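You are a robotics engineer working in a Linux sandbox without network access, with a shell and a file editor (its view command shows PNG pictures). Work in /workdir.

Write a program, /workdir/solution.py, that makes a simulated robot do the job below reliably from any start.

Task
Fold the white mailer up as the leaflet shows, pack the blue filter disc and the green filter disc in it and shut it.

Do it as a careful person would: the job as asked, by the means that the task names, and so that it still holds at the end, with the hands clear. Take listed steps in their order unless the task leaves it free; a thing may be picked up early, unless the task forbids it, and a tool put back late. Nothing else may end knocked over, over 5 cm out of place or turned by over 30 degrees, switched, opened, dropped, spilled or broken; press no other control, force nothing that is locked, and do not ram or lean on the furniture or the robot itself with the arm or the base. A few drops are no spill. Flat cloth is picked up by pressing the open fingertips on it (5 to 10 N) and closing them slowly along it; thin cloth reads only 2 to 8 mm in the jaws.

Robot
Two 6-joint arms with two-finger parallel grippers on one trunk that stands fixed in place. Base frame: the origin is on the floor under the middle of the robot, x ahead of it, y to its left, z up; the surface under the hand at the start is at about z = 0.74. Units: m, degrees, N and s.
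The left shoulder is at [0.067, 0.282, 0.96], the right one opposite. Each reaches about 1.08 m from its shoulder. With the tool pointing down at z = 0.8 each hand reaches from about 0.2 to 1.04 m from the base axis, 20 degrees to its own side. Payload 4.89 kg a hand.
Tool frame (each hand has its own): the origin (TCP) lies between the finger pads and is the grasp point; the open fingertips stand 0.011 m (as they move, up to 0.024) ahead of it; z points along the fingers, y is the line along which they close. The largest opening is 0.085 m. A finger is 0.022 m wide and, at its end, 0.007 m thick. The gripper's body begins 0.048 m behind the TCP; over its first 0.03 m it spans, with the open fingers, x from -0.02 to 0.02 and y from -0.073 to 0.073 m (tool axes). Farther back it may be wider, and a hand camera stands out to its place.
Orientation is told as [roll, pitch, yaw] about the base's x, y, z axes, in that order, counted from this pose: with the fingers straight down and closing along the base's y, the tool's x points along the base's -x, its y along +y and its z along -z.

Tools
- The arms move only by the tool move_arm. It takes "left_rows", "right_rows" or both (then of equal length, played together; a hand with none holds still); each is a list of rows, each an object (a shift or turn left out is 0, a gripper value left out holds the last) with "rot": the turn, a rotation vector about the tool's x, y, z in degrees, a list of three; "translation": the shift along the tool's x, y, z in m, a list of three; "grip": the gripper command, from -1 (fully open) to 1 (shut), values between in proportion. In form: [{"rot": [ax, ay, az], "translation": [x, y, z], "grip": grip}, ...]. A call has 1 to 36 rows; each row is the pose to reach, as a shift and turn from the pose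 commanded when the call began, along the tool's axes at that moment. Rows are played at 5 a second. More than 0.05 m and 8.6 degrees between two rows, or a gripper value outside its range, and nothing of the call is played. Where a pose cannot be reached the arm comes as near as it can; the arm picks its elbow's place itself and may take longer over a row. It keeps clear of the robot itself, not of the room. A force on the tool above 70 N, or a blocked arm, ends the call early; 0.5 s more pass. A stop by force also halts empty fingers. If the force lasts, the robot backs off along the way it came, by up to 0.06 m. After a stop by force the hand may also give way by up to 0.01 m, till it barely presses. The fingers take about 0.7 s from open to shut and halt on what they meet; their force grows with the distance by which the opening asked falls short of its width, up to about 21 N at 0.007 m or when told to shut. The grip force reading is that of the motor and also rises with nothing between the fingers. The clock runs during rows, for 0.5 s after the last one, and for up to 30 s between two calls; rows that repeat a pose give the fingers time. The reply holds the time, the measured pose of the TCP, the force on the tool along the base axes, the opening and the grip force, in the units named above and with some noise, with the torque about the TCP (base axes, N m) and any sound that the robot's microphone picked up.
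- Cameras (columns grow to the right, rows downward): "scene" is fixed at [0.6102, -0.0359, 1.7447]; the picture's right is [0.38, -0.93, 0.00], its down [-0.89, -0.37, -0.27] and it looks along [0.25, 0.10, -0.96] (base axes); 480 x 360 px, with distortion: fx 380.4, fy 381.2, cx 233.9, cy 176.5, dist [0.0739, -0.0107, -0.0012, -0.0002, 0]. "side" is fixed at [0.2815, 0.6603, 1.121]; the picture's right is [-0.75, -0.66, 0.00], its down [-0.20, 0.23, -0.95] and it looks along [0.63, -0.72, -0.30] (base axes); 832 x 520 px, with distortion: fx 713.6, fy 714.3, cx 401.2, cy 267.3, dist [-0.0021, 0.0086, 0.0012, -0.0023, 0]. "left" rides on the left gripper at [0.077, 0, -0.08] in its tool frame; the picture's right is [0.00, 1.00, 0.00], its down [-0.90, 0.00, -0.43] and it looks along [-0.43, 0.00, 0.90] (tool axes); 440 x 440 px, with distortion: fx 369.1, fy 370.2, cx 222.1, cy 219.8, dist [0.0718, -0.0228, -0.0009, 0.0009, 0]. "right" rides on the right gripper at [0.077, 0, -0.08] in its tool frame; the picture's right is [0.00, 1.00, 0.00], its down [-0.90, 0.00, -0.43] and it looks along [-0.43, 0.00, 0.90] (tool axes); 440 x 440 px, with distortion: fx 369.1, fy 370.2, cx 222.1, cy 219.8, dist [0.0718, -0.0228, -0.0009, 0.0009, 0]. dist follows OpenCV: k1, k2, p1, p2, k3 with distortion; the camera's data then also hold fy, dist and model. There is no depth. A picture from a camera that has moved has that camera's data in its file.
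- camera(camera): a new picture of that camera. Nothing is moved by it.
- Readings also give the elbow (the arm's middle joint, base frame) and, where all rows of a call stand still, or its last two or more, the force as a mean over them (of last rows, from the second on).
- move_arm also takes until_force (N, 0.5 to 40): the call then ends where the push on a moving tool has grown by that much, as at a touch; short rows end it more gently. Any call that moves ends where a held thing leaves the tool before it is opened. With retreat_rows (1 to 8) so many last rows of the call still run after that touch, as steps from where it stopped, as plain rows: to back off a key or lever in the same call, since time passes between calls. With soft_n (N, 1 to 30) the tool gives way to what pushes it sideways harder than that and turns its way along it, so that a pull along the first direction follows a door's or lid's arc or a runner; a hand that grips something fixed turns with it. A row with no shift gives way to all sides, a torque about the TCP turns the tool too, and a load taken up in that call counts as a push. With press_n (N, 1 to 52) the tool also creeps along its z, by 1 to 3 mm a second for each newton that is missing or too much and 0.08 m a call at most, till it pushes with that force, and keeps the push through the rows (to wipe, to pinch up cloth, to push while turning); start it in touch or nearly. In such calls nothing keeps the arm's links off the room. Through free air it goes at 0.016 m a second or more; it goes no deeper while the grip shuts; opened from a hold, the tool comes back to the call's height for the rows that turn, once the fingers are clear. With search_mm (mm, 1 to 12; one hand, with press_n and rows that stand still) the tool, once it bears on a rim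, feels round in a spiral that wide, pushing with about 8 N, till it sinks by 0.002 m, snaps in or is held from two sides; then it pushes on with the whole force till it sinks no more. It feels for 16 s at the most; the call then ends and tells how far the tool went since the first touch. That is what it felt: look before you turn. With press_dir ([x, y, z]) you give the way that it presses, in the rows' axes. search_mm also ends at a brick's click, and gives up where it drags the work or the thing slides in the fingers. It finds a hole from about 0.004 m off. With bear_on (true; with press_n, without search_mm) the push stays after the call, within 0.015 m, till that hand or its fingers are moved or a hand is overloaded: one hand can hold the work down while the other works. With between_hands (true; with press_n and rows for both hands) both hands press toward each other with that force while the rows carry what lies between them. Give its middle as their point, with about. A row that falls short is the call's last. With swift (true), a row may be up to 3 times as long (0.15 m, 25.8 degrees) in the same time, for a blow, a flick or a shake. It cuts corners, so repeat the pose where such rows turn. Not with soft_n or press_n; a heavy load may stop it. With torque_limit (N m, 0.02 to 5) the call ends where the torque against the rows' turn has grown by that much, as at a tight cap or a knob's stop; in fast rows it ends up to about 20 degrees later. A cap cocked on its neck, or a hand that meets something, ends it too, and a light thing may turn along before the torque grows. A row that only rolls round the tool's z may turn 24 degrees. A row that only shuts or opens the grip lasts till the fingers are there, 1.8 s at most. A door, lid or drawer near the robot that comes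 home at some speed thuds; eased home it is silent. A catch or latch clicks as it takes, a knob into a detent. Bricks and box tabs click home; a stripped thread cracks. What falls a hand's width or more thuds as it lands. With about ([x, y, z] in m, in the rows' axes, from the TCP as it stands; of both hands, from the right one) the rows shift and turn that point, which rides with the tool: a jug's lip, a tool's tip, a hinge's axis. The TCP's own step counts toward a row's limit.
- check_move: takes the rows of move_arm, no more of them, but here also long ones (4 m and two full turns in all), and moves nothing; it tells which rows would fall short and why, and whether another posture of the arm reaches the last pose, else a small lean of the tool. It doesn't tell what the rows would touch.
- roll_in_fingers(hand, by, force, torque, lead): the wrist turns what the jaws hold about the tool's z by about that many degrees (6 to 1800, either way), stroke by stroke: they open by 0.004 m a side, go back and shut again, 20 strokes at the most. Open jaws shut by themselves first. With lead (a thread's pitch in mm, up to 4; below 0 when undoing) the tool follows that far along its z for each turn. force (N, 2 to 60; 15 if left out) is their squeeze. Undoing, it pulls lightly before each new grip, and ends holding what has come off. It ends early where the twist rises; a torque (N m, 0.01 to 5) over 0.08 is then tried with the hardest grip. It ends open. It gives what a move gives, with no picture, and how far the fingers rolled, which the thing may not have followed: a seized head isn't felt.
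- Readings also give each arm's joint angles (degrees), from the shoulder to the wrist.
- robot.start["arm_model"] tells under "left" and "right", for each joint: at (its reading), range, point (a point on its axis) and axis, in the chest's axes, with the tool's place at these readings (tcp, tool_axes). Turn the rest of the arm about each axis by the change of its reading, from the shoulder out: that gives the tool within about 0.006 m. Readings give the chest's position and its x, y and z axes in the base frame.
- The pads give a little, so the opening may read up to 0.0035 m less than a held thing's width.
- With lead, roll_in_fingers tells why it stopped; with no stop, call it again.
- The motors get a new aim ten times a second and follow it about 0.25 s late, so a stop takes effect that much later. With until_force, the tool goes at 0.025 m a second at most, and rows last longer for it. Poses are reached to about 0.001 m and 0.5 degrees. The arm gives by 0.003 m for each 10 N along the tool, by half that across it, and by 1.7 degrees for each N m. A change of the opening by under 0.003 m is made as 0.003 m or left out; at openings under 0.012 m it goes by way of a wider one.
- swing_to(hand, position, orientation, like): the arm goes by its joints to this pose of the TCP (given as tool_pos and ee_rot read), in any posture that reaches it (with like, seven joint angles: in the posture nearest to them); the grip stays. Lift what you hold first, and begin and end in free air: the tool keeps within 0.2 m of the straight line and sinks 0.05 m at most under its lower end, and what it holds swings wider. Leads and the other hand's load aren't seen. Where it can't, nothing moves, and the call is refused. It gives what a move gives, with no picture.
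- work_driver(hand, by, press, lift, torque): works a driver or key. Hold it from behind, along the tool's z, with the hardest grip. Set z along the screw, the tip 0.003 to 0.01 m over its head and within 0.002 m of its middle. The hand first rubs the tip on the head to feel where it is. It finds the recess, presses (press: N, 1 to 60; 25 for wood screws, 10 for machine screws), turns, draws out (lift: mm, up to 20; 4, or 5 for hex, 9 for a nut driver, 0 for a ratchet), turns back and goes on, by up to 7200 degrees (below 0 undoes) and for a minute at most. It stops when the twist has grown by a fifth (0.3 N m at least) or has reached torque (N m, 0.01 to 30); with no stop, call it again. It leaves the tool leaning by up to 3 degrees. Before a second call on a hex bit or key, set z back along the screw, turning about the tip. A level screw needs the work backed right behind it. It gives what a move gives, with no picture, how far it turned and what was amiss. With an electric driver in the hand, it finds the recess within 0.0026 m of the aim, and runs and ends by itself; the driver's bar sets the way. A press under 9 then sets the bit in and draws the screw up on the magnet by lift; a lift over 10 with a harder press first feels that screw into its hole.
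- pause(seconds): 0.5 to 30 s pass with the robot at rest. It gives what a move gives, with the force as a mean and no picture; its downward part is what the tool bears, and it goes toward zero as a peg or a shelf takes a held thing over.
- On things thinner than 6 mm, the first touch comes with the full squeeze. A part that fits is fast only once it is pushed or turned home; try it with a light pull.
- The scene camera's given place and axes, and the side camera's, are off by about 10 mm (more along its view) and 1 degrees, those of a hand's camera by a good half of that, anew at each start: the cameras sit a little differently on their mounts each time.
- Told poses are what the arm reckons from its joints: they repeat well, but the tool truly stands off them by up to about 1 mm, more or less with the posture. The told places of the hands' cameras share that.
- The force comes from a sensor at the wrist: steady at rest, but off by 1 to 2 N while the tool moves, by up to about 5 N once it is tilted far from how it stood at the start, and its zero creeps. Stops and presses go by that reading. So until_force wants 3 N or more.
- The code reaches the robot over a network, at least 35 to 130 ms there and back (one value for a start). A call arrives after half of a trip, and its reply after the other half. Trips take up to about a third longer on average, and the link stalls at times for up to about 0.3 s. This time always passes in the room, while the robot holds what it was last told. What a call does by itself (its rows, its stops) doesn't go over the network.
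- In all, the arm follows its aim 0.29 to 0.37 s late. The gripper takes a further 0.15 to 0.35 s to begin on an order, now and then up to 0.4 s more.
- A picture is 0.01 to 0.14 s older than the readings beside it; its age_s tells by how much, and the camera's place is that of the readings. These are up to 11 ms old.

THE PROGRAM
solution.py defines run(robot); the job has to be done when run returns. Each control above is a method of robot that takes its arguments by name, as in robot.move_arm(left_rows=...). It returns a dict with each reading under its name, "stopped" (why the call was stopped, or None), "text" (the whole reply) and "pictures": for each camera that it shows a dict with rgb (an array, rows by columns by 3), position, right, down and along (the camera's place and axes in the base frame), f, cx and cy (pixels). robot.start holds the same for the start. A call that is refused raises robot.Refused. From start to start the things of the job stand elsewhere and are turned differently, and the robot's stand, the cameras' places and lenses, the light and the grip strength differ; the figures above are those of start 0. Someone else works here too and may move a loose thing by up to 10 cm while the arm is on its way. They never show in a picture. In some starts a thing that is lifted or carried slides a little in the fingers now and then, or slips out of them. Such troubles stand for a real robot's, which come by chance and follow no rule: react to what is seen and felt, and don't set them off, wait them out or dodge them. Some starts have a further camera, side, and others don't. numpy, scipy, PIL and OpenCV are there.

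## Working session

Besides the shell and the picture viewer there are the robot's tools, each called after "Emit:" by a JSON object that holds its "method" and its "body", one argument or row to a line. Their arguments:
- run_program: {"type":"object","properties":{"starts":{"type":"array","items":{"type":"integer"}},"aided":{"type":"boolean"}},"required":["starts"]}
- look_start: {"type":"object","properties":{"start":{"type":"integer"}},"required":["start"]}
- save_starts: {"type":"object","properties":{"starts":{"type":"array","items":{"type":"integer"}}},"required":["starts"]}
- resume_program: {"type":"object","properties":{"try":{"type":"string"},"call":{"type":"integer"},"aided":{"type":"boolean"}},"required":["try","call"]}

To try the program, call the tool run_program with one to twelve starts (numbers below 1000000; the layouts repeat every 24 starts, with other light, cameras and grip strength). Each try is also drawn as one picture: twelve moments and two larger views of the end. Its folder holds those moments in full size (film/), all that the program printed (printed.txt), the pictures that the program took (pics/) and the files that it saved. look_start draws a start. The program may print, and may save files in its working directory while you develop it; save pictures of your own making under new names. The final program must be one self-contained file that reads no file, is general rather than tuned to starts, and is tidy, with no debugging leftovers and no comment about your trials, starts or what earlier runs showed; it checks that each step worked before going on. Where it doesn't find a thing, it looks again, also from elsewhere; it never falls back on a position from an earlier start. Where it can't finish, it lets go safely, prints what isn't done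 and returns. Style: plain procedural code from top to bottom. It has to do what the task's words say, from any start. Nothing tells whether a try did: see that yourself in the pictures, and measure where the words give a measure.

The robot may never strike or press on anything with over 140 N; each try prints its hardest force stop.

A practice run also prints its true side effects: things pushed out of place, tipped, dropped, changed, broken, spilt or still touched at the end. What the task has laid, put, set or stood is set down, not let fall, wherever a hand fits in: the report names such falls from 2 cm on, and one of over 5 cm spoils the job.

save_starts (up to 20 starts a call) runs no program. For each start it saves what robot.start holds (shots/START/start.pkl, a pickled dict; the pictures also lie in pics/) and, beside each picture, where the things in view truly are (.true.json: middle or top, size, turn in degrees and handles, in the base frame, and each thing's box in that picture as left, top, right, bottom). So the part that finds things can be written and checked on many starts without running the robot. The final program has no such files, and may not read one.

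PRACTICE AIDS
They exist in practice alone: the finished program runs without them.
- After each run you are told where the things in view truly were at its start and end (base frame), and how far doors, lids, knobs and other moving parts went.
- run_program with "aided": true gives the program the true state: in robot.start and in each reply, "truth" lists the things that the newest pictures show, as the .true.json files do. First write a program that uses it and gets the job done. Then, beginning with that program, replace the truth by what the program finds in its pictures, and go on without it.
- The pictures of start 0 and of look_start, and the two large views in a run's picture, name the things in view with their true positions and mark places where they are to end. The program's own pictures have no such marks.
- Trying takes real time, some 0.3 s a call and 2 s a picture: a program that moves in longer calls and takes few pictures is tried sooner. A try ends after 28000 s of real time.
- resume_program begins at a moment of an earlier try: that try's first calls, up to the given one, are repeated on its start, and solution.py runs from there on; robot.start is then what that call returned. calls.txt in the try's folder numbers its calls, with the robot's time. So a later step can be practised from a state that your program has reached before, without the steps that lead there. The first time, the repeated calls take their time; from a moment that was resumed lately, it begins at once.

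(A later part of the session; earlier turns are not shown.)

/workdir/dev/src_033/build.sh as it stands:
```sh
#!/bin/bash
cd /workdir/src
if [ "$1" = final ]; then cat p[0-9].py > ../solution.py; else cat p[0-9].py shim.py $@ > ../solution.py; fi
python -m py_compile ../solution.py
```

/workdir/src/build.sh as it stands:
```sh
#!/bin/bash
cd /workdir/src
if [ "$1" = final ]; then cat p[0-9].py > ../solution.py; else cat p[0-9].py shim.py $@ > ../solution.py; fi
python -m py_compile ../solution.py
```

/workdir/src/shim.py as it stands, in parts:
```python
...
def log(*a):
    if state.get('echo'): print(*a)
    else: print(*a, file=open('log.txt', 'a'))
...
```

View /workdir/pics/a.png

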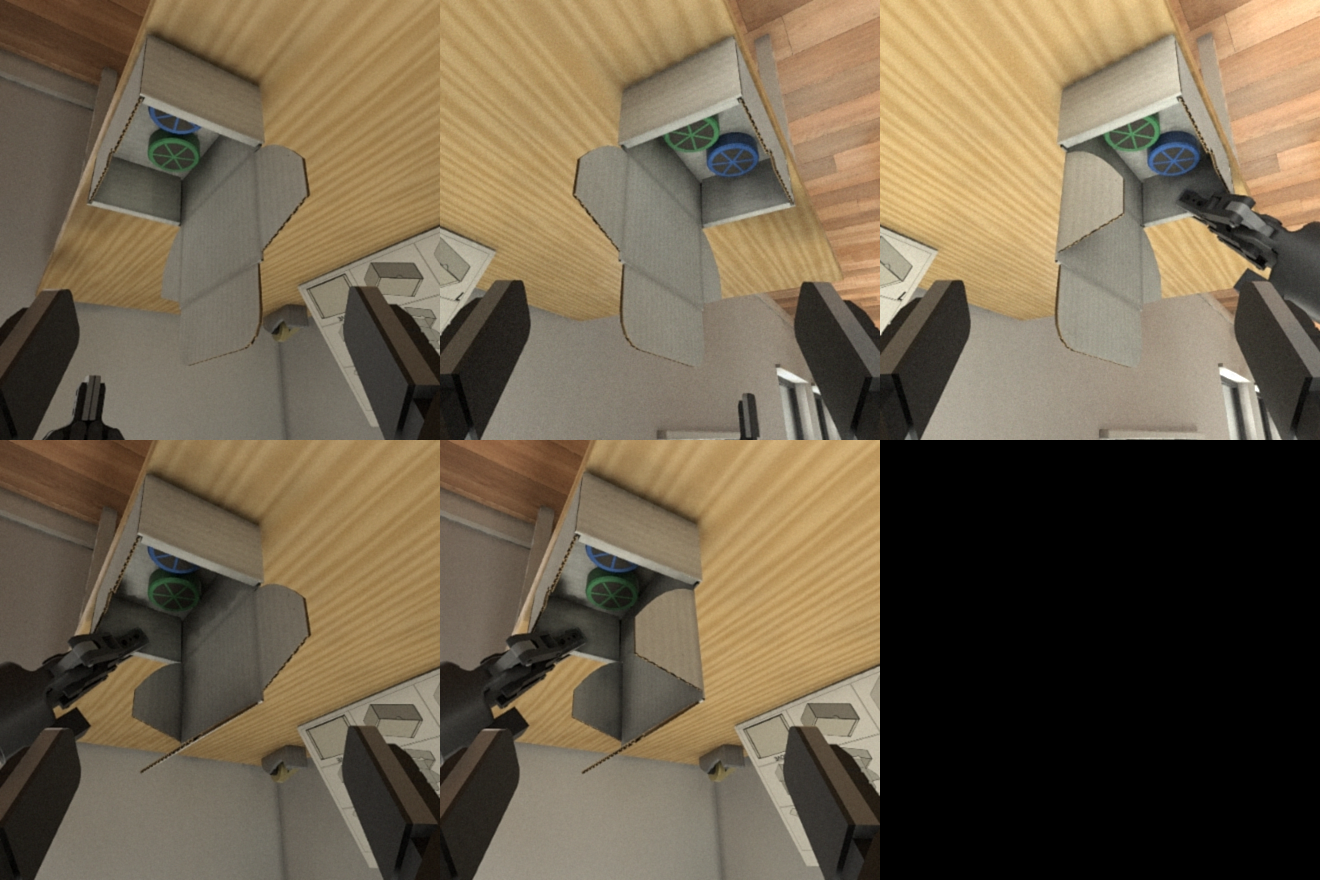

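```bash
cd /workdir; src/build.sh; cat > dev/sum.sh <<'E'
#!/bin/bash
# one line per start: checks and any trouble
for d in /workdir/runs/$1_start*; do f=$d/log.txt
echo "${d##*/}: $(grep -E '^   (bend|flush)' $f | awk '{ if($1=="flush") printf "flush=%s ",$2; else printf "%s(%s) ", $(NF-1), $NF}' | sed 's/@[-0-9]*//g') packed $(grep '^   packed' $f | tail -2 | sed 's/   packed [a-z]*//' | tr -d '\n') survey $(grep 'fit survey' $f | sed 's/.*survey:[0-9]* \[[^]]*\] \([0-9]*\).*/\1/' | tr '\n' ' ') picks $(grep -c 'pick_disc.*w5[3-5]' $f) slips $(grep 'carry' $f | grep -c 'left the tool') $(grep -E 'Unfinished:|Error|Refused' $f | tail -1)"
done
E
chmod +x dev/sum.sh
```

```text
(no output)
```

Emit:
{"method": "run_program", "body": {
  "starts": [205,231,256,281,306,331,357,383],
  "aided": true
}}

```text
start 205: the program ran to its end; ended at 601 s after 300 calls; force stops 0; side effects: none; picture: runs/035_start205/film.png
truly, at the start (base frame, m): white mailer middle [0.786, -0.029, 0.741], turned -50.0 degrees; blue filter disc middle [0.829, 0.366, 0.749], turned -153.0 degrees; white mailer inside top [0.79, -0.026, 0.743], turned -50.0 degrees; green filter disc middle [0.795, -0.295, 0.749], turned -22.0 degrees; white mailer right front ear middle [0.79, -0.16, 0.741], turned to -0.0 degrees (shut 90.0, open 0.0); white mailer left inner wall middle [0.668, 0.112, 0.741], turned to -0.0 degrees (shut 90.0, open 0.0); white mailer front wall middle [0.723, -0.082, 0.741], turned to 0.0 degrees (shut 90.0, open 0.0); white mailer left wall top middle [0.69, 0.086, 0.741], turned to -0.0 degrees (shut 90.0, open 0.0); white mailer left outer wall middle [0.712, 0.059, 0.741], turned to -0.0 degrees (shut 90.0, open 0.0); white mailer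 right outer wall middle [0.861, -0.116, 0.741], turned to -0.0 degrees (shut 90.0, open 0.0); white mailer right wall top middle [0.883, -0.143, 0.741], turned to -0.0 degrees (shut 90.0, open 0.0); white mailer right inner wall middle [0.905, -0.169, 0.741], turned to -0.0 degrees (shut 90.0, open 0.0); white mailer left front ear middle [0.658, -0.003, 0.741], turned to -0.0 degrees (shut 90.0, open 0.0); white mailer left back ear middle [0.783, 0.102, 0.741], turned to 0.0 degrees (shut 90.0, open 0.0); white mailer left lid wing middle [0.851, 0.15, 0.741], turned to 0.0 degrees (shut 90.0, open 0.0)
truly, at the end (base frame, m): white mailer middle [0.623, 0.12, 0.741], turned -91.0 degrees; blue filter disc middle [0.62, 0.16, 0.752], turned -159.0 degrees; white mailer inside top [0.627, 0.12, 0.743], turned -91.0 degrees; green filter disc middle [0.637, 0.101, 0.752], turned -53.0 degrees; white mailer left wall top middle [0.624, 0.201, 0.804], turned to 93.0 degrees (shut 90.0, open 0.0); white mailer left outer wall middle [0.624, 0.204, 0.773], turned to 89.6 degrees (shut 90.0, open 0.0); white mailer left front ear middle [0.595, 0.201, 0.772], turned to 89.4 degrees (shut 90.0, open 0.0); white mailer left lid wing middle [0.626, 0.192, 0.779], turned to 91.6 degrees (shut 90.0, open 0.0); white mailer left inner wall middle [0.624, 0.197, 0.773], turned to 86.3 degrees (shut 90.0, open 0.0); white mailer left back ear middle [0.652, 0.2, 0.771], turned to 89.5 degrees (shut 90.0, open 0.0); white mailer lid middle [0.624, 0.12, 0.802], turned to 91.5 degrees (shut 90.0, open 0.0); white mailer front wall middle [0.571, 0.121, 0.773], turned to 89.2 degrees (shut 90.0, open 0.0); white mailer tuck flap middle [0.574, 0.121, 0.772], turned to 88.1 degrees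 (shut 90.0, open 0.0); white mailer back wall middle [0.674, 0.12, 0.773], turned to 91.1 degrees (shut 90.0, open 0.0); white mailer right wall top middle [0.622, 0.04, 0.804], turned to 93.3 degrees (shut 90.0, open 0.0); white mailer right outer wall middle [0.622, 0.037, 0.773], turned to 89.6 degrees (shut 90.0, open 0.0)
truly, parts that move: white mailer right front ear turns from 90 (shut) to 0 (open) degrees: -0 at the start, -76.7 to 165.5 on the way, 89.4 at the end; white mailer left inner wall turns from 90 (shut) to 0 (open) degrees: -0 at the start, -0 to 110.6 on the way, 86.3 at the end; white mailer front wall turns from 90 (shut) to 0 (open) degrees: 0 at the start, -0.8 to 163.1 on the way, 89.2 at the end; white mailer left wall top turns from 90 (shut) to 0 (open) degrees: -0 at the start, -0 to 99.5 on the way, 93 at the end; white mailer left outer wall turns from 90 (shut) to 0 (open) degrees: -0 at the start, -0 to 90.3 on the way, 89.6 at the end; white mailer right outer wall turns from 90 (shut) to 0 (open) degrees: -0 at the start, -1.2 to 90.4 on the way, 89.6 at the end; white mailer right wall top turns from 90 (shut) to 0 (open) degrees: -0 at the start, -1.1 to 99.2 on the way, 93.3 at the end; white mailer right inner wall turns from 90 (shut) to 0 (open) degrees: -0 at the start, -0 to 110.5 on the way, 86 at the end
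The mailer is folded, packed and shut.

start 231: the program ran to its end; ended at 671 s after 350 calls; force stops 0; side effects: none; picture: runs/035_start231/film.png
truly, at the start (base frame, m): white mailer middle [0.812, -0.002, 0.741], turned 179.0 degrees; blue filter disc middle [0.885, 0.222, 0.749], turned -35.0 degrees; white mailer inside top [0.812, -0.006, 0.743], turned 179.0 degrees; green filter disc middle [0.776, -0.313, 0.749], turned -180.0 degrees; white mailer right lid wing middle [0.715, -0.165, 0.741], turned to 0.0 degrees (shut 90.0, open 0.0); white mailer tuck flap middle [0.809, -0.244, 0.741], turned to -0.0 degrees (shut 90.0, open 0.0); white mailer lid middle [0.81, -0.166, 0.741], turned to -0.0 degrees (shut 90.0, open 0.0); white mailer right back ear middle [0.709, -0.082, 0.741], turned to 0.0 degrees (shut 90.0, open 0.0); white mailer back wall middle [0.811, -0.085, 0.741], turned to -0.0 degrees (shut 90.0, open 0.0); white mailer right front ear middle [0.71, 0.081, 0.741], turned to -0.0 degrees (shut 90.0, open 0.0); white mailer right wall top middle [0.662, 0.0, 0.741], turned to -0.0 degrees (shut 90.0, open 0.0); white mailer right outer wall middle [0.697, -0.001, 0.741], turned to -0.0 degrees (shut 90.0, open 0.0); white mailer right inner wall middle [0.628, 0.0, 0.741], turned to -0.0 degrees (shut 90.0, open 0.0); white mailer left lid wing middle [0.905, -0.167, 0.741], turned to 0.0 degrees (shut 90.0, open 0.0); white mailer left back ear middle [0.914, -0.085, 0.741], turned to 0.0 degrees (shut 90.0, open 0.0); white mailer front wall middle [0.813, 0.081, 0.741], turned to 0.0 degrees (shut 90.0, open 0.0)
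truly, at the end (base frame, m): white mailer middle [0.618, 0.118, 0.741], turned -91.0 degrees; blue filter disc middle [0.614, 0.157, 0.752], turned -33.0 degrees; white mailer inside top [0.622, 0.118, 0.743], turned -91.0 degrees; green filter disc middle [0.632, 0.098, 0.752], turned 151.0 degrees; white mailer left wall top middle [0.62, 0.198, 0.804], turned to 92.9 degrees (shut 90.0, open 0.0); white mailer left outer wall middle [0.62, 0.201, 0.773], turned to 89.6 degrees (shut 90.0, open 0.0); white mailer left front ear middle [0.591, 0.199, 0.772], turned to 89.4 degrees (shut 90.0, open 0.0); white mailer left lid wing middle [0.621, 0.19, 0.779], turned to 90.2 degrees (shut 90.0, open 0.0); white mailer left inner wall middle [0.62, 0.194, 0.774], turned to 86.5 degrees (shut 90.0, open 0.0); white mailer left back ear middle [0.648, 0.197, 0.771], turned to 89.5 degrees (shut 90.0, open 0.0); white mailer lid middle [0.619, 0.118, 0.802], turned to 91.5 degrees (shut 90.0, open 0.0); white mailer front wall middle [0.566, 0.119, 0.773], turned to 89.3 degrees (shut 90.0, open 0.0); white mailer tuck flap middle [0.569, 0.119, 0.772], turned to 88.1 degrees (shut 90.0, open 0.0); white mailer back wall middle [0.669, 0.117, 0.773], turned to 91.2 degrees (shut 90.0, open 0.0); white mailer right wall top middle [0.617, 0.038, 0.804], turned to 93.0 degrees (shut 90.0, open 0.0); white mailer right outer wall middle [0.617, 0.034, 0.773], turned to 89.6 degrees (shut 90.0, open 0.0)
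truly, parts that move: white mailer right lid wing turns from 90 (shut) to 0 (open) degrees: 0 at the start, 0 to 166 on the way, 89.4 at the end; white mailer tuck flap turns from 90 (shut) to 0 (open) degrees: -0 at the start, -0 to 120.9 on the way, 88.1 at the end; white mailer lid turns from 90 (shut) to 0 (open) degrees: -0 at the start, -1.7 to 91.5 on the way, 91.5 at the end; white mailer right back ear turns from 90 (shut) to 0 (open) degrees: 0 at the start, -76 to 160.9 on the way, 89.5 at the end; white mailer back wall turns from 90 (shut) to 0 (open) degrees: -0 at the start, -1 to 163.1 on the way, 91.2 at the end; white mailer right front ear turns from 90 (shut) to 0 (open) degrees: -0 at the start, -76.7 to 166.8 on the way, 89.4 at the end; white mailer right wall top turns from 90 (shut) to 0 (open) degrees: -0 at the start, -1.1 to 94.7 on the way, 93 at the end; white mailer right outer wall turns from 90 (shut) to 0 (open) degrees: -0 at the start, -1 to 90.4 on the way, 89.6 at the end
The mailer is folded, packed and shut.

start 256: the program ran to its end; ended at 547 s after 287 calls; force stops 0; side effects: none; picture: runs/035_start256/film.png
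truly, at the start (base frame, m): white mailer middle [0.848, 0.006, 0.741], turned 55.0 degrees; blue filter disc middle [0.84, 0.296, 0.749], turned 65.0 degrees; white mailer inside top [0.845, 0.008, 0.743], turned 55.0 degrees; green filter disc middle [0.993, -0.129, 0.749], turned -122.0 degrees; white mailer left inner wall middle [0.744, -0.146, 0.741], turned to -0.0 degrees (shut 90.0, open 0.0); white mailer left wall top middle [0.763, -0.118, 0.741], turned to -0.0 degrees (shut 90.0, open 0.0); white mailer left outer wall middle [0.783, -0.089, 0.741], turned to -0.0 degrees (shut 90.0, open 0.0); white mailer left back ear middle [0.723, -0.033, 0.741], turned to 0.0 degrees (shut 90.0, open 0.0); white mailer left front ear middle [0.857, -0.125, 0.741], turned to -0.0 degrees (shut 90.0, open 0.0); white mailer left lid wing middle [0.659, 0.02, 0.741], turned to 0.0 degrees (shut 90.0, open 0.0); white mailer back wall middle [0.779, 0.053, 0.741], turned to -0.0 degrees (shut 90.0, open 0.0); white mailer front wall middle [0.916, -0.041, 0.741], turned to 0.0 degrees (shut 90.0, open 0.0)
truly, at the end (base frame, m): white mailer middle [0.677, 0.115, 0.741], turned -91.0 degrees; blue filter disc middle [0.669, 0.152, 0.752], turned 67.0 degrees; white mailer inside top [0.681, 0.115, 0.743], turned -91.0 degrees; green filter disc middle [0.693, 0.092, 0.752], turned -155.0 degrees; white mailer tuck flap middle [0.732, 0.114, 0.932], turned to 1.0 degrees (shut 90.0, open 0.0); white mailer left lid wing middle [0.733, 0.209, 0.854], turned to 0.0 degrees (shut 90.0, open 0.0); white mailer left wall top middle [0.679, 0.195, 0.804], turned to 93.0 degrees (shut 90.0, open 0.0); white mailer lid middle [0.73, 0.114, 0.854], turned to -1.4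 degrees (shut 90.0, open 0.0); white mailer left front ear middle [0.65, 0.196, 0.772], turned to 89.4 degrees (shut 90.0, open 0.0); white mailer left inner wall middle [0.679, 0.191, 0.773], turned to 86.3 degrees (shut 90.0, open 0.0); white mailer right lid wing middle [0.706, 0.045, 0.855], turned to 96.8 degrees (shut 90.0, open 0.0); white mailer left outer wall middle [0.679, 0.199, 0.773], turned to 89.6 degrees (shut 90.0, open 0.0); white mailer front wall middle [0.625, 0.116, 0.773], turned to 90.0 degrees (shut 90.0, open 0.0); white mailer left back ear middle [0.708, 0.194, 0.772], turned to 89.4 degrees (shut 90.0, open 0.0); white mailer right wall top middle [0.675, 0.035, 0.804], turned to 93.9 degrees (shut 90.0, open 0.0); white mailer back wall middle [0.728, 0.114, 0.773], turned to 89.5 degrees (shut 90.0, open 0.0)
truly, parts that move: white mailer left inner wall turns from 90 (shut) to 0 (open) degrees: -0 at the start, -0 to 110 on the way, 86.3 at the end; white mailer left wall top turns from 90 (shut) to 0 (open) degrees: -0 at the start, -0 to 99.5 on the way, 93 at the end; white mailer left outer wall turns from 90 (shut) to 0 (open) degrees: -0 at the start, -2.1 to 90.4 on the way, 89.6 at the end; white mailer left back ear turns from 90 (shut) to 0 (open) degrees: 0 at the start, -73.3 to 162.9 on the way, 89.4 at the end; white mailer left front ear turns from 90 (shut) to 0 (open) degrees: -0 at the start, -76.1 to 167.9 on the way, 89.4 at the end; white mailer left lid wing turns from 90 (shut) to 0 (open) degrees: 0 at the start, 0 to 0 on the way, 0 at the end; white mailer back wall turns from 90 (shut) to 0 (open) degrees: -0 at the start, -1.1 to 162.8 on the way, 89.5 at the end; white mailer front wall turns from 90 (shut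) to 0 (open) degrees: 0 at the start, -0.7 to 163.1 on the way, 90 at the end
Stopped: the right wing would not stay folded. Not done: shut the mailer.

start 281: the program ran to its end; ended at 569 s after 300 calls; force stops 0; side effects: none; picture: runs/035_start281/film.png
truly, at the start (base frame, m): white mailer middle [0.747, 0.025, 0.741], turned -94.0 degrees; blue filter disc middle [0.916, 0.245, 0.749], turned 133.0 degrees; white mailer inside top [0.751, 0.025, 0.743], turned -94.0 degrees; green filter disc middle [0.91, -0.199, 0.749], turned -126.0 degrees; white mailer right inner wall middle [0.735, -0.158, 0.741], turned to -0.0 degrees (shut 90.0, open 0.0); white mailer left inner wall middle [0.759, 0.209, 0.741], turned to -0.0 degrees (shut 90.0, open 0.0); white mailer left front ear middle [0.673, 0.133, 0.741], turned to -0.0 degrees (shut 90.0, open 0.0); white mailer left wall top middle [0.757, 0.175, 0.741], turned to -0.0 degrees (shut 90.0, open 0.0); white mailer right wall top middle [0.737, -0.124, 0.741], turned to -0.0 degrees (shut 90.0, open 0.0); white mailer left outer wall middle [0.755, 0.14, 0.741], turned to -0.0 degrees (shut 90.0, open 0.0); white mailer right outer wall middle [0.739, -0.089, 0.741], turned to -0.0 degrees (shut 90.0, open 0.0); white mailer right front ear middle [0.659, -0.071, 0.741], turned to -0.0 degrees (shut 90.0, open 0.0); white mailer right back ear middle [0.822, -0.082, 0.741], turned to 0.0 degrees (shut 90.0, open 0.0); white mailer front wall middle [0.665, 0.031, 0.741], turned to 0.0 degrees (shut 90.0, open 0.0); white mailer left back ear middle [0.835, 0.122, 0.741], turned to 0.0 degrees (shut 90.0, open 0.0); white mailer right lid wing middle [0.905, -0.08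, 0.741], turned to 0.0 degrees (shut 90.0, open 0.0)
truly, at the end (base frame, m): white mailer middle [0.617, 0.12, 0.741], turned -91.0 degrees; blue filter disc middle [0.618, 0.161, 0.752], turned 116.0 degrees; white mailer inside top [0.621, 0.119, 0.743], turned -91.0 degrees; green filter disc middle [0.63, 0.101, 0.752], turned -156.0 degrees; white mailer left wall top middle [0.619, 0.2, 0.804], turned to 92.8 degrees (shut 90.0, open 0.0); white mailer left outer wall middle [0.619, 0.203, 0.773], turned to 89.6 degrees (shut 90.0, open 0.0); white mailer left front ear middle [0.59, 0.2, 0.772], turned to 89.4 degrees (shut 90.0, open 0.0); white mailer left lid wing middle [0.62, 0.192, 0.78], turned to 89.0 degrees (shut 90.0, open 0.0); white mailer left inner wall middle [0.619, 0.196, 0.774], turned to 86.6 degrees (shut 90.0, open 0.0); white mailer left back ear middle [0.647, 0.199, 0.771], turned to 89.5 degrees (shut 90.0, open 0.0); white mailer lid middle [0.618, 0.12, 0.803], turned to 90.3 degrees (shut 90.0, open 0.0); white mailer tuck flap middle [0.568, 0.121, 0.774], turned to 89.3 degrees (shut 90.0, open 0.0); white mailer front wall middle [0.565, 0.121, 0.773], turned to 89.2 degrees (shut 90.0, open 0.0); white mailer back wall middle [0.668, 0.118, 0.773], turned to 91.1 degrees (shut 90.0, open 0.0); white mailer right wall top middle [0.616, 0.039, 0.804], turned to 92.9 degrees (shut 90.0, open 0.0); white mailer right outer wall middle [0.616, 0.036, 0.773], turned to 89.6 degrees (shut 90.0, open 0.0)
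truly, parts that move: white mailer right inner wall turns from 90 (shut) to 0 (open) degrees: -0 at the start, -0 to 109.1 on the way, 86.4 at the end; white mailer left inner wall turns from 90 (shut) to 0 (open) degrees: -0 at the start, -0 to 109.4 on the way, 86.6 at the end; white mailer left front ear turns from 90 (shut) to 0 (open) degrees: -0 at the start, -76.2 to 165.4 on the way, 89.4 at the end; white mailer left wall top turns from 90 (shut) to 0 (open) degrees: -0 at the start, -0 to 99.3 on the way, 92.8 at the end; white mailer right wall top turns from 90 (shut) to 0 (open) degrees: -0 at the start, -1.1 to 98.8 on the way, 92.9 at the end; white mailer left outer wall turns from 90 (shut) to 0 (open) degrees: -0 at the start, -0 to 90.3 on the way, 89.6 at the end; white mailer right outer wall turns from 90 (shut) to 0 (open) degrees: -0 at the start, -0.9 to 90.4 on the way, 89.6 at the end; white mailer right front ear turns from 90 (shut) to 0 (open) degrees: -0 at the start, -76.2 to 166.7 on the way, 89.4 at the end
The mailer is folded, packed and shut.

start 306: the program ran to its end; ended at 582 s after 302 calls; force stops 0; side effects: none; picture: runs/035_start306/film.png
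truly, at the start (base frame, m): white mailer middle [0.738, -0.1, 0.741], turned -84.0 degrees; blue filter disc middle [0.832, 0.125, 0.749], turned -129.0 degrees; white mailer inside top [0.742, -0.1, 0.743], turned -84.0 degrees; green filter disc middle [0.956, -0.313, 0.749], turned 161.0 degrees; white mailer left inner wall middle [0.719, 0.082, 0.741], turned to -0.0 degrees (shut 90.0, open 0.0); white mailer left wall top middle [0.722, 0.049, 0.741], turned to -0.0 degrees (shut 90.0, open 0.0); white mailer left outer wall middle [0.726, 0.014, 0.741], turned to -0.0 degrees (shut 90.0, open 0.0); white mailer left front ear middle [0.646, -0.007, 0.741], turned to -0.0 degrees (shut 90.0, open 0.0); white mailer right inner wall middle [0.757, -0.283, 0.741], turned to -0.0 degrees (shut 90.0, open 0.0); white mailer left back ear middle [0.808, 0.01, 0.741], turned to 0.0 degrees (shut 90.0, open 0.0); white mailer right wall top middle [0.754, -0.249, 0.741], turned to -0.0 degrees (shut 90.0, open 0.0); white mailer right front ear middle [0.668, -0.211, 0.741], turned to -0.0 degrees (shut 90.0, open 0.0); white mailer right outer wall middle [0.75, -0.215, 0.741], turned to -0.0 degrees (shut 90.0, open 0.0); white mailer front wall middle [0.656, -0.109, 0.741], turned to 0.0 degrees (shut 90.0, open 0.0); white mailer left lid wing middle [0.892, 0.011, 0.741], turned to 0.0 degrees (shut 90.0, open 0.0); white mailer back wall middle [0.821, -0.092, 0.741], turned to -0.0 degrees (shut 90.0, open 0.0)
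truly, at the end (base frame, m): white mailer middle [0.622, 0.118, 0.741], turned -91.0 degrees; blue filter disc middle [0.615, 0.158, 0.752], turned -120.0 degrees; white mailer inside top [0.626, 0.118, 0.743], turned -91.0 degrees; green filter disc middle [0.638, 0.097, 0.752], turned 130.0 degrees; white mailer left wall top middle [0.623, 0.198, 0.804], turned to 93.1 degrees (shut 90.0, open 0.0); white mailer left outer wall middle [0.623, 0.201, 0.773], turned to 89.6 degrees (shut 90.0, open 0.0); white mailer left front ear middle [0.594, 0.198, 0.772], turned to 89.4 degrees (shut 90.0, open 0.0); white mailer left lid wing middle [0.624, 0.19, 0.779], turned to 89.5 degrees (shut 90.0, open 0.0); white mailer left inner wall middle [0.623, 0.194, 0.773], turned to 86.2 degrees (shut 90.0, open 0.0); white mailer left back ear middle [0.651, 0.198, 0.771], turned to 89.5 degrees (shut 90.0, open 0.0); white mailer lid middle [0.622, 0.118, 0.802], turned to 91.5 degrees (shut 90.0, open 0.0); white mailer front wall middle [0.57, 0.119, 0.773], turned to 89.3 degrees (shut 90.0, open 0.0); white mailer tuck flap middle [0.573, 0.118, 0.772], turned to 88.1 degrees (shut 90.0, open 0.0); white mailer back wall middle [0.673, 0.117, 0.773], turned to 91.2 degrees (shut 90.0, open 0.0); white mailer right wall top middle [0.621, 0.038, 0.804], turned to 93.2 degrees (shut 90.0, open 0.0); white mailer right outer wall middle [0.621, 0.034, 0.773], turned to 89.6 degrees (shut 90.0, open 0.0)
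truly, parts that move: white mailer left inner wall turns from 90 (shut) to 0 (open) degrees: -0 at the start, -0 to 109.3 on the way, 86.2 at the end; white mailer left wall top turns from 90 (shut) to 0 (open) degrees: -0 at the start, -0 to 99.4 on the way, 93.1 at the end; white mailer left outer wall turns from 90 (shut) to 0 (open) degrees: -0 at the start, -0 to 90.3 on the way, 89.6 at the end; white mailer left front ear turns from 90 (shut) to 0 (open) degrees: -0 at the start, -75.7 to 167.2 on the way, 89.4 at the end; white mailer right inner wall turns from 90 (shut) to 0 (open) degrees: -0 at the start, -0 to 110.4 on the way, 86.1 at the end; white mailer left back ear turns from 90 (shut) to 0 (open) degrees: 0 at the start, -72 to 163.6 on the way, 89.5 at the end; white mailer right wall top turns from 90 (shut) to 0 (open) degrees: -0 at the start, -1.1 to 95.2 on the way, 93.2 at the end; white mailer right front ear turns from 90 (shut) to 0 (open) degrees: -0 at the start, -75.7 to 165.8 on the way, 89.4 at the end
The mailer is folded, packed and shut.

start 331: the program ran to its end; ended at 593 s after 311 calls; force stops 0; side effects: none; picture: runs/035_start331/film.png
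truly, at the start (base frame, m): white mailer middle [0.81, 0.096, 0.741], turned 27.0 degrees; blue filter disc middle [0.76, 0.412, 0.749], turned -98.0 degrees; white mailer inside top [0.808, 0.099, 0.743], turned 27.0 degrees; green filter disc middle [1.005, -0.081, 0.749], turned 120.0 degrees; white mailer tuck flap middle [0.701, 0.312, 0.741], turned to -0.0 degrees (shut 90.0, open 0.0); white mailer lid middle [0.736, 0.243, 0.741], turned to -0.0 degrees (shut 90.0, open 0.0); white mailer left lid wing middle [0.651, 0.2, 0.741], turned to 0.0 degrees (shut 90.0, open 0.0); white mailer left inner wall middle [0.646, 0.013, 0.741], turned to -0.0 degrees (shut 90.0, open 0.0); white mailer right lid wing middle [0.821, 0.285, 0.741], turned to 0.0 degrees (shut 90.0, open 0.0); white mailer left wall top middle [0.676, 0.028, 0.741], turned to -0.0 degrees (shut 90.0, open 0.0); white mailer back wall middle [0.773, 0.17, 0.741], turned to -0.0 degrees (shut 90.0, open 0.0); white mailer left front ear middle [0.755, -0.023, 0.741], turned to -0.0 degrees (shut 90.0, open 0.0); white mailer left back ear middle [0.682, 0.122, 0.741], turned to 0.0 degrees (shut 90.0, open 0.0); white mailer left outer wall middle [0.708, 0.044, 0.741], turned to -0.0 degrees (shut 90.0, open 0.0); white mailer right back ear middle [0.865, 0.215, 0.741], turned to 0.0 degrees (shut 90.0, open 0.0)
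truly, at the end (base frame, m): white mailer middle [0.671, 0.118, 0.741], turned -90.0 degrees; blue filter disc middle [0.66, 0.157, 0.752], turned -85.0 degrees; white mailer inside top [0.675, 0.118, 0.743], turned -90.0 degrees; green filter disc middle [0.687, 0.097, 0.752], turned 92.0 degrees; white mailer left wall top middle [0.67, 0.198, 0.804], turned to 93.0 degrees (shut 90.0, open 0.0); white mailer left outer wall middle [0.67, 0.201, 0.773], turned to 89.6 degrees (shut 90.0, open 0.0); white mailer left front ear middle [0.641, 0.198, 0.772], turned to 89.4 degrees (shut 90.0, open 0.0); white mailer left lid wing middle [0.672, 0.19, 0.779], turned to 89.0 degrees (shut 90.0, open 0.0); white mailer left inner wall middle [0.67, 0.194, 0.773], turned to 86.3 degrees (shut 90.0, open 0.0); white mailer left back ear middle [0.699, 0.198, 0.771], turned to 89.5 degrees (shut 90.0, open 0.0); white mailer lid middle [0.671, 0.118, 0.802], turned to 91.4 degrees (shut 90.0, open 0.0); white mailer front wall middle [0.619, 0.118, 0.773], turned to 89.3 degrees (shut 90.0, open 0.0); white mailer tuck flap middle [0.622, 0.118, 0.772], turned to 88.2 degrees (shut 90.0, open 0.0); white mailer back wall middle [0.722, 0.118, 0.773], turned to 91.1 degrees (shut 90.0, open 0.0); white mailer right wall top middle [0.671, 0.038, 0.804], turned to 92.9 degrees (shut 90.0, open 0.0); white mailer right outer wall middle [0.671, 0.034, 0.773], turned to 89.6 degrees (shut 90.0, open 0.0)
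truly, parts that move: white mailer tuck flap turns from 90 (shut) to 0 (open) degrees: -0 at the start, -0 to 121.9 on the way, 88.2 at the end; white mailer lid turns from 90 (shut) to 0 (open) degrees: -0 at the start, -1.9 to 91.4 on the way, 91.4 at the end; white mailer left lid wing turns from 90 (shut) to 0 (open) degrees: 0 at the start, -10.4 to 165.9 on the way, 89 at the end; white mailer left inner wall turns from 90 (shut) to 0 (open) degrees: -0 at the start, -0 to 109 on the way, 86.3 at the end; white mailer right lid wing turns from 90 (shut) to 0 (open) degrees: 0 at the start, -0.1 to 165.9 on the way, 89.4 at the end; white mailer left wall top turns from 90 (shut) to 0 (open) degrees: -0 at the start, -0 to 99.3 on the way, 93 at the end; white mailer back wall turns from 90 (shut) to 0 (open) degrees: -0 at the start, -1.1 to 161.9 on the way, 91.1 at the end; white mailer left front ear turns from 90 (shut) to 0 (open) degrees: -0 at the start, -75.6 to 166.5 on the way, 89.4 at the end
The mailer is folded, packed and shut.

start 357: the program ran to its end; ended at 570 s after 293 calls; force stops 0; side effects: none; picture: runs/035_start357/film.png
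truly, at the start (base frame, m): white mailer middle [0.783, 0.154, 0.741], turned -41.0 degrees; blue filter disc middle [0.727, 0.363, 0.749], turned -91.0 degrees; white mailer inside top [0.786, 0.157, 0.743], turned -41.0 degrees; green filter disc middle [0.869, -0.076, 0.749], turned -126.0 degrees; white mailer left inner wall middle [0.645, 0.275, 0.741], turned to -0.0 degrees (shut 90.0, open 0.0); white mailer left wall top middle [0.671, 0.253, 0.741], turned to -0.0 degrees (shut 90.0, open 0.0); white mailer left outer wall middle [0.697, 0.23, 0.741], turned to -0.0 degrees (shut 90.0, open 0.0); white mailer left back ear middle [0.76, 0.283, 0.741], turned to 0.0 degrees (shut 90.0, open 0.0); white mailer left front ear middle [0.652, 0.16, 0.741], turned to -0.0 degrees (shut 90.0, open 0.0); white mailer left lid wing middle [0.821, 0.34, 0.741], turned to 0.0 degrees (shut 90.0, open 0.0); white mailer back wall middle [0.838, 0.216, 0.741], turned to -0.0 degrees (shut 90.0, open 0.0); white mailer lid middle [0.892, 0.277, 0.741], turned to -0.0 degrees (shut 90.0, open 0.0); white mailer front wall middle [0.728, 0.092, 0.741], turned to 0.0 degrees (shut 90.0, open 0.0)
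truly, at the end (base frame, m): white mailer middle [0.627, 0.117, 0.741], turned -90.0 degrees; blue filter disc middle [0.617, 0.154, 0.752], turned -85.0 degrees; white mailer inside top [0.631, 0.117, 0.743], turned -90.0 degrees; green filter disc middle [0.64, 0.098, 0.752], turned -154.0 degrees; white mailer tuck flap middle [0.681, 0.117, 0.932], turned to 1.0 degrees (shut 90.0, open 0.0); white mailer left lid wing middle [0.68, 0.212, 0.854], turned to 0.0 degrees (shut 90.0, open 0.0); white mailer left wall top middle [0.627, 0.197, 0.804], turned to 93.5 degrees (shut 90.0, open 0.0); white mailer lid middle [0.68, 0.117, 0.854], turned to -1.1 degrees (shut 90.0, open 0.0); white mailer left front ear middle [0.598, 0.197, 0.772], turned to 89.4 degrees (shut 90.0, open 0.0); white mailer left inner wall middle [0.627, 0.193, 0.773], turned to 85.8 degrees (shut 90.0, open 0.0); white mailer right lid wing middle [0.657, 0.047, 0.855], turned to 97.0 degrees (shut 90.0, open 0.0); white mailer left outer wall middle [0.627, 0.2, 0.773], turned to 89.6 degrees (shut 90.0, open 0.0); white mailer front wall middle [0.575, 0.117, 0.773], turned to 90.0 degrees (shut 90.0, open 0.0); white mailer left back ear middle [0.656, 0.197, 0.772], turned to 89.4 degrees (shut 90.0, open 0.0); white mailer right wall top middle [0.627, 0.036, 0.804], turned to 93.5 degrees (shut 90.0, open 0.0); white mailer back wall middle [0.678, 0.117, 0.773], turned to 89.7 degrees (shut 90.0, open 0.0)
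truly, parts that move: white mailer left inner wall turns from 90 (shut) to 0 (open) degrees: -0 at the start, -0 to 108.8 on the way, 85.8 at the end; white mailer left wall top turns from 90 (shut) to 0 (open) degrees: -0 at the start, -0 to 99.3 on the way, 93.5 at the end; white mailer left outer wall turns from 90 (shut) to 0 (open) degrees: -0 at the start, -0 to 90.3 on the way, 89.6 at the end; white mailer left back ear turns from 90 (shut) to 0 (open) degrees: 0 at the start, -73.7 to 164.3 on the way, 89.4 at the end; white mailer left front ear turns from 90 (shut) to 0 (open) degrees: -0 at the start, -58.7 to 165.1 on the way, 89.4 at the end; white mailer left lid wing turns from 90 (shut) to 0 (open) degrees: 0 at the start, 0 to 0 on the way, 0 at the end; white mailer back wall turns from 90 (shut) to 0 (open) degrees: -0 at the start, -1.2 to 162.8 on the way, 89.7 at the end; white mailer lid turns from 90 (shut) to 0 (open) degrees: -0 at the start, -1.7 to 9.9 on the way, -1.1 at the end
Stopped: the right wing would not stay folded. Not done: shut the mailer.

start 383: the program ran to its end; ended at 602 s after 310 calls; force stops 0; side effects: none; picture: runs/035_start383/film.png
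truly, at the start (base frame, m): white mailer middle [0.803, 0.085, 0.741], turned 163.0 degrees; blue filter disc middle [0.837, 0.273, 0.749], turned 174.0 degrees; white mailer inside top [0.801, 0.081, 0.743], turned 163.0 degrees; green filter disc middle [0.985, -0.275, 0.749], turned -51.0 degrees; white mailer right front ear middle [0.727, 0.192, 0.741], turned to -0.0 degrees (shut 90.0, open 0.0); white mailer right inner wall middle [0.626, 0.137, 0.741], turned to -0.0 degrees (shut 90.0, open 0.0); white mailer right wall top middle [0.659, 0.128, 0.741], turned to -0.0 degrees (shut 90.0, open 0.0); white mailer right outer wall middle [0.692, 0.118, 0.741], turned to -0.0 degrees (shut 90.0, open 0.0); white mailer front wall middle [0.826, 0.164, 0.741], turned to 0.0 degrees (shut 90.0, open 0.0); white mailer tuck flap middle [0.734, -0.147, 0.741], turned to -0.0 degrees (shut 90.0, open 0.0); white mailer right back ear middle [0.681, 0.036, 0.741], turned to 0.0 degrees (shut 90.0, open 0.0); white mailer back wall middle [0.779, 0.005, 0.741], turned to -0.0 degrees (shut 90.0, open 0.0); white mailer lid middle [0.756, -0.073, 0.741], turned to -0.0 degrees (shut 90.0, open 0.0); white mailer right lid wing middle [0.665, -0.046, 0.741], turned to 0.0 degrees (shut 90.0, open 0.0); white mailer left front ear middle [0.924, 0.134, 0.741], turned to -0.0 degrees (shut 90.0, open 0.0); white mailer left lid wing middle [0.847, -0.1, 0.741], turned to 0.0 degrees (shut 90.0, open 0.0)
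truly, at the end (base frame, m): white mailer middle [0.671, 0.118, 0.741], turned -91.0 degrees; blue filter disc middle [0.661, 0.158, 0.752], turned -178.0 degrees; white mailer inside top [0.675, 0.118, 0.743], turned -91.0 degrees; green filter disc middle [0.686, 0.099, 0.752], turned -82.0 degrees; white mailer left wall top middle [0.672, 0.199, 0.804], turned to 92.8 degrees (shut 90.0, open 0.0); white mailer left outer wall middle [0.673, 0.202, 0.773], turned to 89.6 degrees (shut 90.0, open 0.0); white mailer left front ear middle [0.643, 0.199, 0.772], turned to 89.4 degrees (shut 90.0, open 0.0); white mailer left lid wing middle [0.674, 0.191, 0.779], turned to 89.7 degrees (shut 90.0, open 0.0); white mailer left inner wall middle [0.672, 0.195, 0.774], turned to 86.6 degrees (shut 90.0, open 0.0); white mailer left back ear middle [0.701, 0.198, 0.771], turned to 89.5 degrees (shut 90.0, open 0.0); white mailer lid middle [0.672, 0.118, 0.802], turned to 91.5 degrees (shut 90.0, open 0.0); white mailer front wall middle [0.619, 0.119, 0.773], turned to 89.2 degrees (shut 90.0, open 0.0); white mailer tuck flap middle [0.622, 0.119, 0.772], turned to 88.1 degrees (shut 90.0, open 0.0); white mailer back wall middle [0.722, 0.118, 0.773], turned to 91.2 degrees (shut 90.0, open 0.0); white mailer right wall top middle [0.67, 0.038, 0.804], turned to 92.7 degrees (shut 90.0, open 0.0); white mailer right outer wall middle [0.67, 0.035, 0.773], turned to 89.6 degrees (shut 90.0, open 0.0)
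truly, parts that move: white mailer right front ear turns from 90 (shut) to 0 (open) degrees: -0 at the start, -53.8 to 164.5 on the way, 89.4 at the end; white mailer right inner wall turns from 90 (shut) to 0 (open) degrees: -0 at the start, -0 to 110.7 on the way, 86.6 at the end; white mailer right wall top turns from 90 (shut) to 0 (open) degrees: -0 at the start, -1.1 to 94.5 on the way, 92.7 at the end; white mailer right outer wall turns from 90 (shut) to 0 (open) degrees: -0 at the start, -0.6 to 90.4 on the way, 89.6 at the end; white mailer front wall turns from 90 (shut) to 0 (open) degrees: 0 at the start, -1 to 158.2 on the way, 89.2 at the end; white mailer tuck flap turns from 90 (shut) to 0 (open) degrees: -0 at the start, -0 to 120.6 on the way, 88.1 at the end; white mailer right back ear turns from 90 (shut) to 0 (open) degrees: 0 at the start, -72.7 to 163.4 on the way, 89.5 at the end; white mailer back wall turns from 90 (shut) to 0 (open) degrees: -0 at the start, -1.3 to 162.6 on the way, 91.2 at the end
The mailer is folded, packed and shut.
```

```bash
cd /workdir && cat dev/sum.sh && dev/sum.sh 035; wc -l src/*.py
```

```text
#!/bin/bash
# one line per start: checks and any trouble
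for d in /workdir/runs/$1_start*; do f=$d/log.txt
echo "${d##*/}: $(grep -E '^   (bend|flush)' $f | awk '{ if($1=="flush") printf "flush=%s ",$2; else printf "%s(%s) ", $(NF-1), $NF}' | sed 's/@[-0-9]*//g') packed $(grep '^   packed' $f | tail -2 | sed 's/   packed [a-z]*//' | tr -d '\n') survey $(grep 'fit survey' $f | sed 's/.*survey:[0-9]* \[[^]]*\] \([0-9]*\).*/\1/' | tr '\n' ' ') picks $(grep -c 'pick_disc.*w5[3-5]' $f) slips $(grep 'carry' $f | grep -c 'left the tool') $(grep -E 'Unfinished:|Error|Refused' $f | tail -1)"
done
035_start205: 33(46/26) 39(94/49) 93(32/17) 93(63/20) 93(81/37) 90(82/47) 93(80/47) 90(86/48) 96(90/54) 63(99/40) 93(85/79) flush=True  packed  [-38.  -3.] [22. 14.] survey 1490  picks 6 slips 0 
035_start231: 36(41/21) 42(88/48) 102(29/15) 93(55/22) 96(72/44) 90(80/44) 90(72/40) 87(78/40) 90(96/42) 63(94/44) 93(65/57) flush=True  packed  [-35.  -4.] [21. 14.] survey 1509  picks 10 slips 1 
035_start256: 36(43/24) 36(92/54) 90(27/17) 90(65/26) 93(91/50) 87(97/43) 96(81/32) 90(85/50) 45(83/69) 39(83/64) 45(86/56)  packed  [-35.  -8.] [24. 17.] survey 1443  picks 6 slips 0 <run_path>.Unfinished: the right wing would not stay folded
035_start281: 36(44/23) 39(93/49) 90(32/18) 90(58/22) 90(77/36) 87(82/50) 93(74/41) 93(79/45) 93(92/63) 63(98/36) 90(98/49) flush=True  packed  [-40.   0.] [16. 13.] survey 1555  picks 6 slips 0 
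035_start306: 36(40/21) 39(84/48) 90(30/18) 93(65/23) 90(78/49) 87(82/41) 90(71/51) 87(70/35) 87(85/59) 66(100/59) 90(100/64) flush=True  packed  [-36.  -8.] [23. 16.] survey 1516  picks 6 slips 0 
035_start331: 36(45/24) 42(88/48) 90(35/17) 90(59/24) 90(75/32) 90(81/36) 87(79/51) 87(87/46) 90(91/46) 63(100/48) 93(88/71) flush=True  packed  [-35. -11.] [23. 15.] survey 1485  picks 6 slips 0 
035_start357: 36(50/25) 39(93/51) 102(28/19) 87(59/24) 90(90/49) 90(94/46) 93(80/30) 87(81/45) 42(80/79) 36(81/74) 39(83/74)  packed  [-36. -10.] [21. 12.] survey 1472  picks 8 slips 0 <run_path>.Unfinished: the right wing would not stay folded
035_start383: 36(48/25) 39(93/49) 102(32/17) 87(55/24) 93(74/49) 90(80/43) 90(75/28) 87(80/42) 90(64/61) 63(97/51) 90(83/66) flush=True  packed  [-36. -11.] [22. 14.] survey 1539  picks 6 slips 0 
   52 src/p0.py
  151 src/p1.py
  243 src/p2.py
  282 src/p3.py
  269 src/p4.py
  187 src/p5.py
   42 src/p9.py
    7 src/res.py
  101 src/shim.py
 1334 total
```

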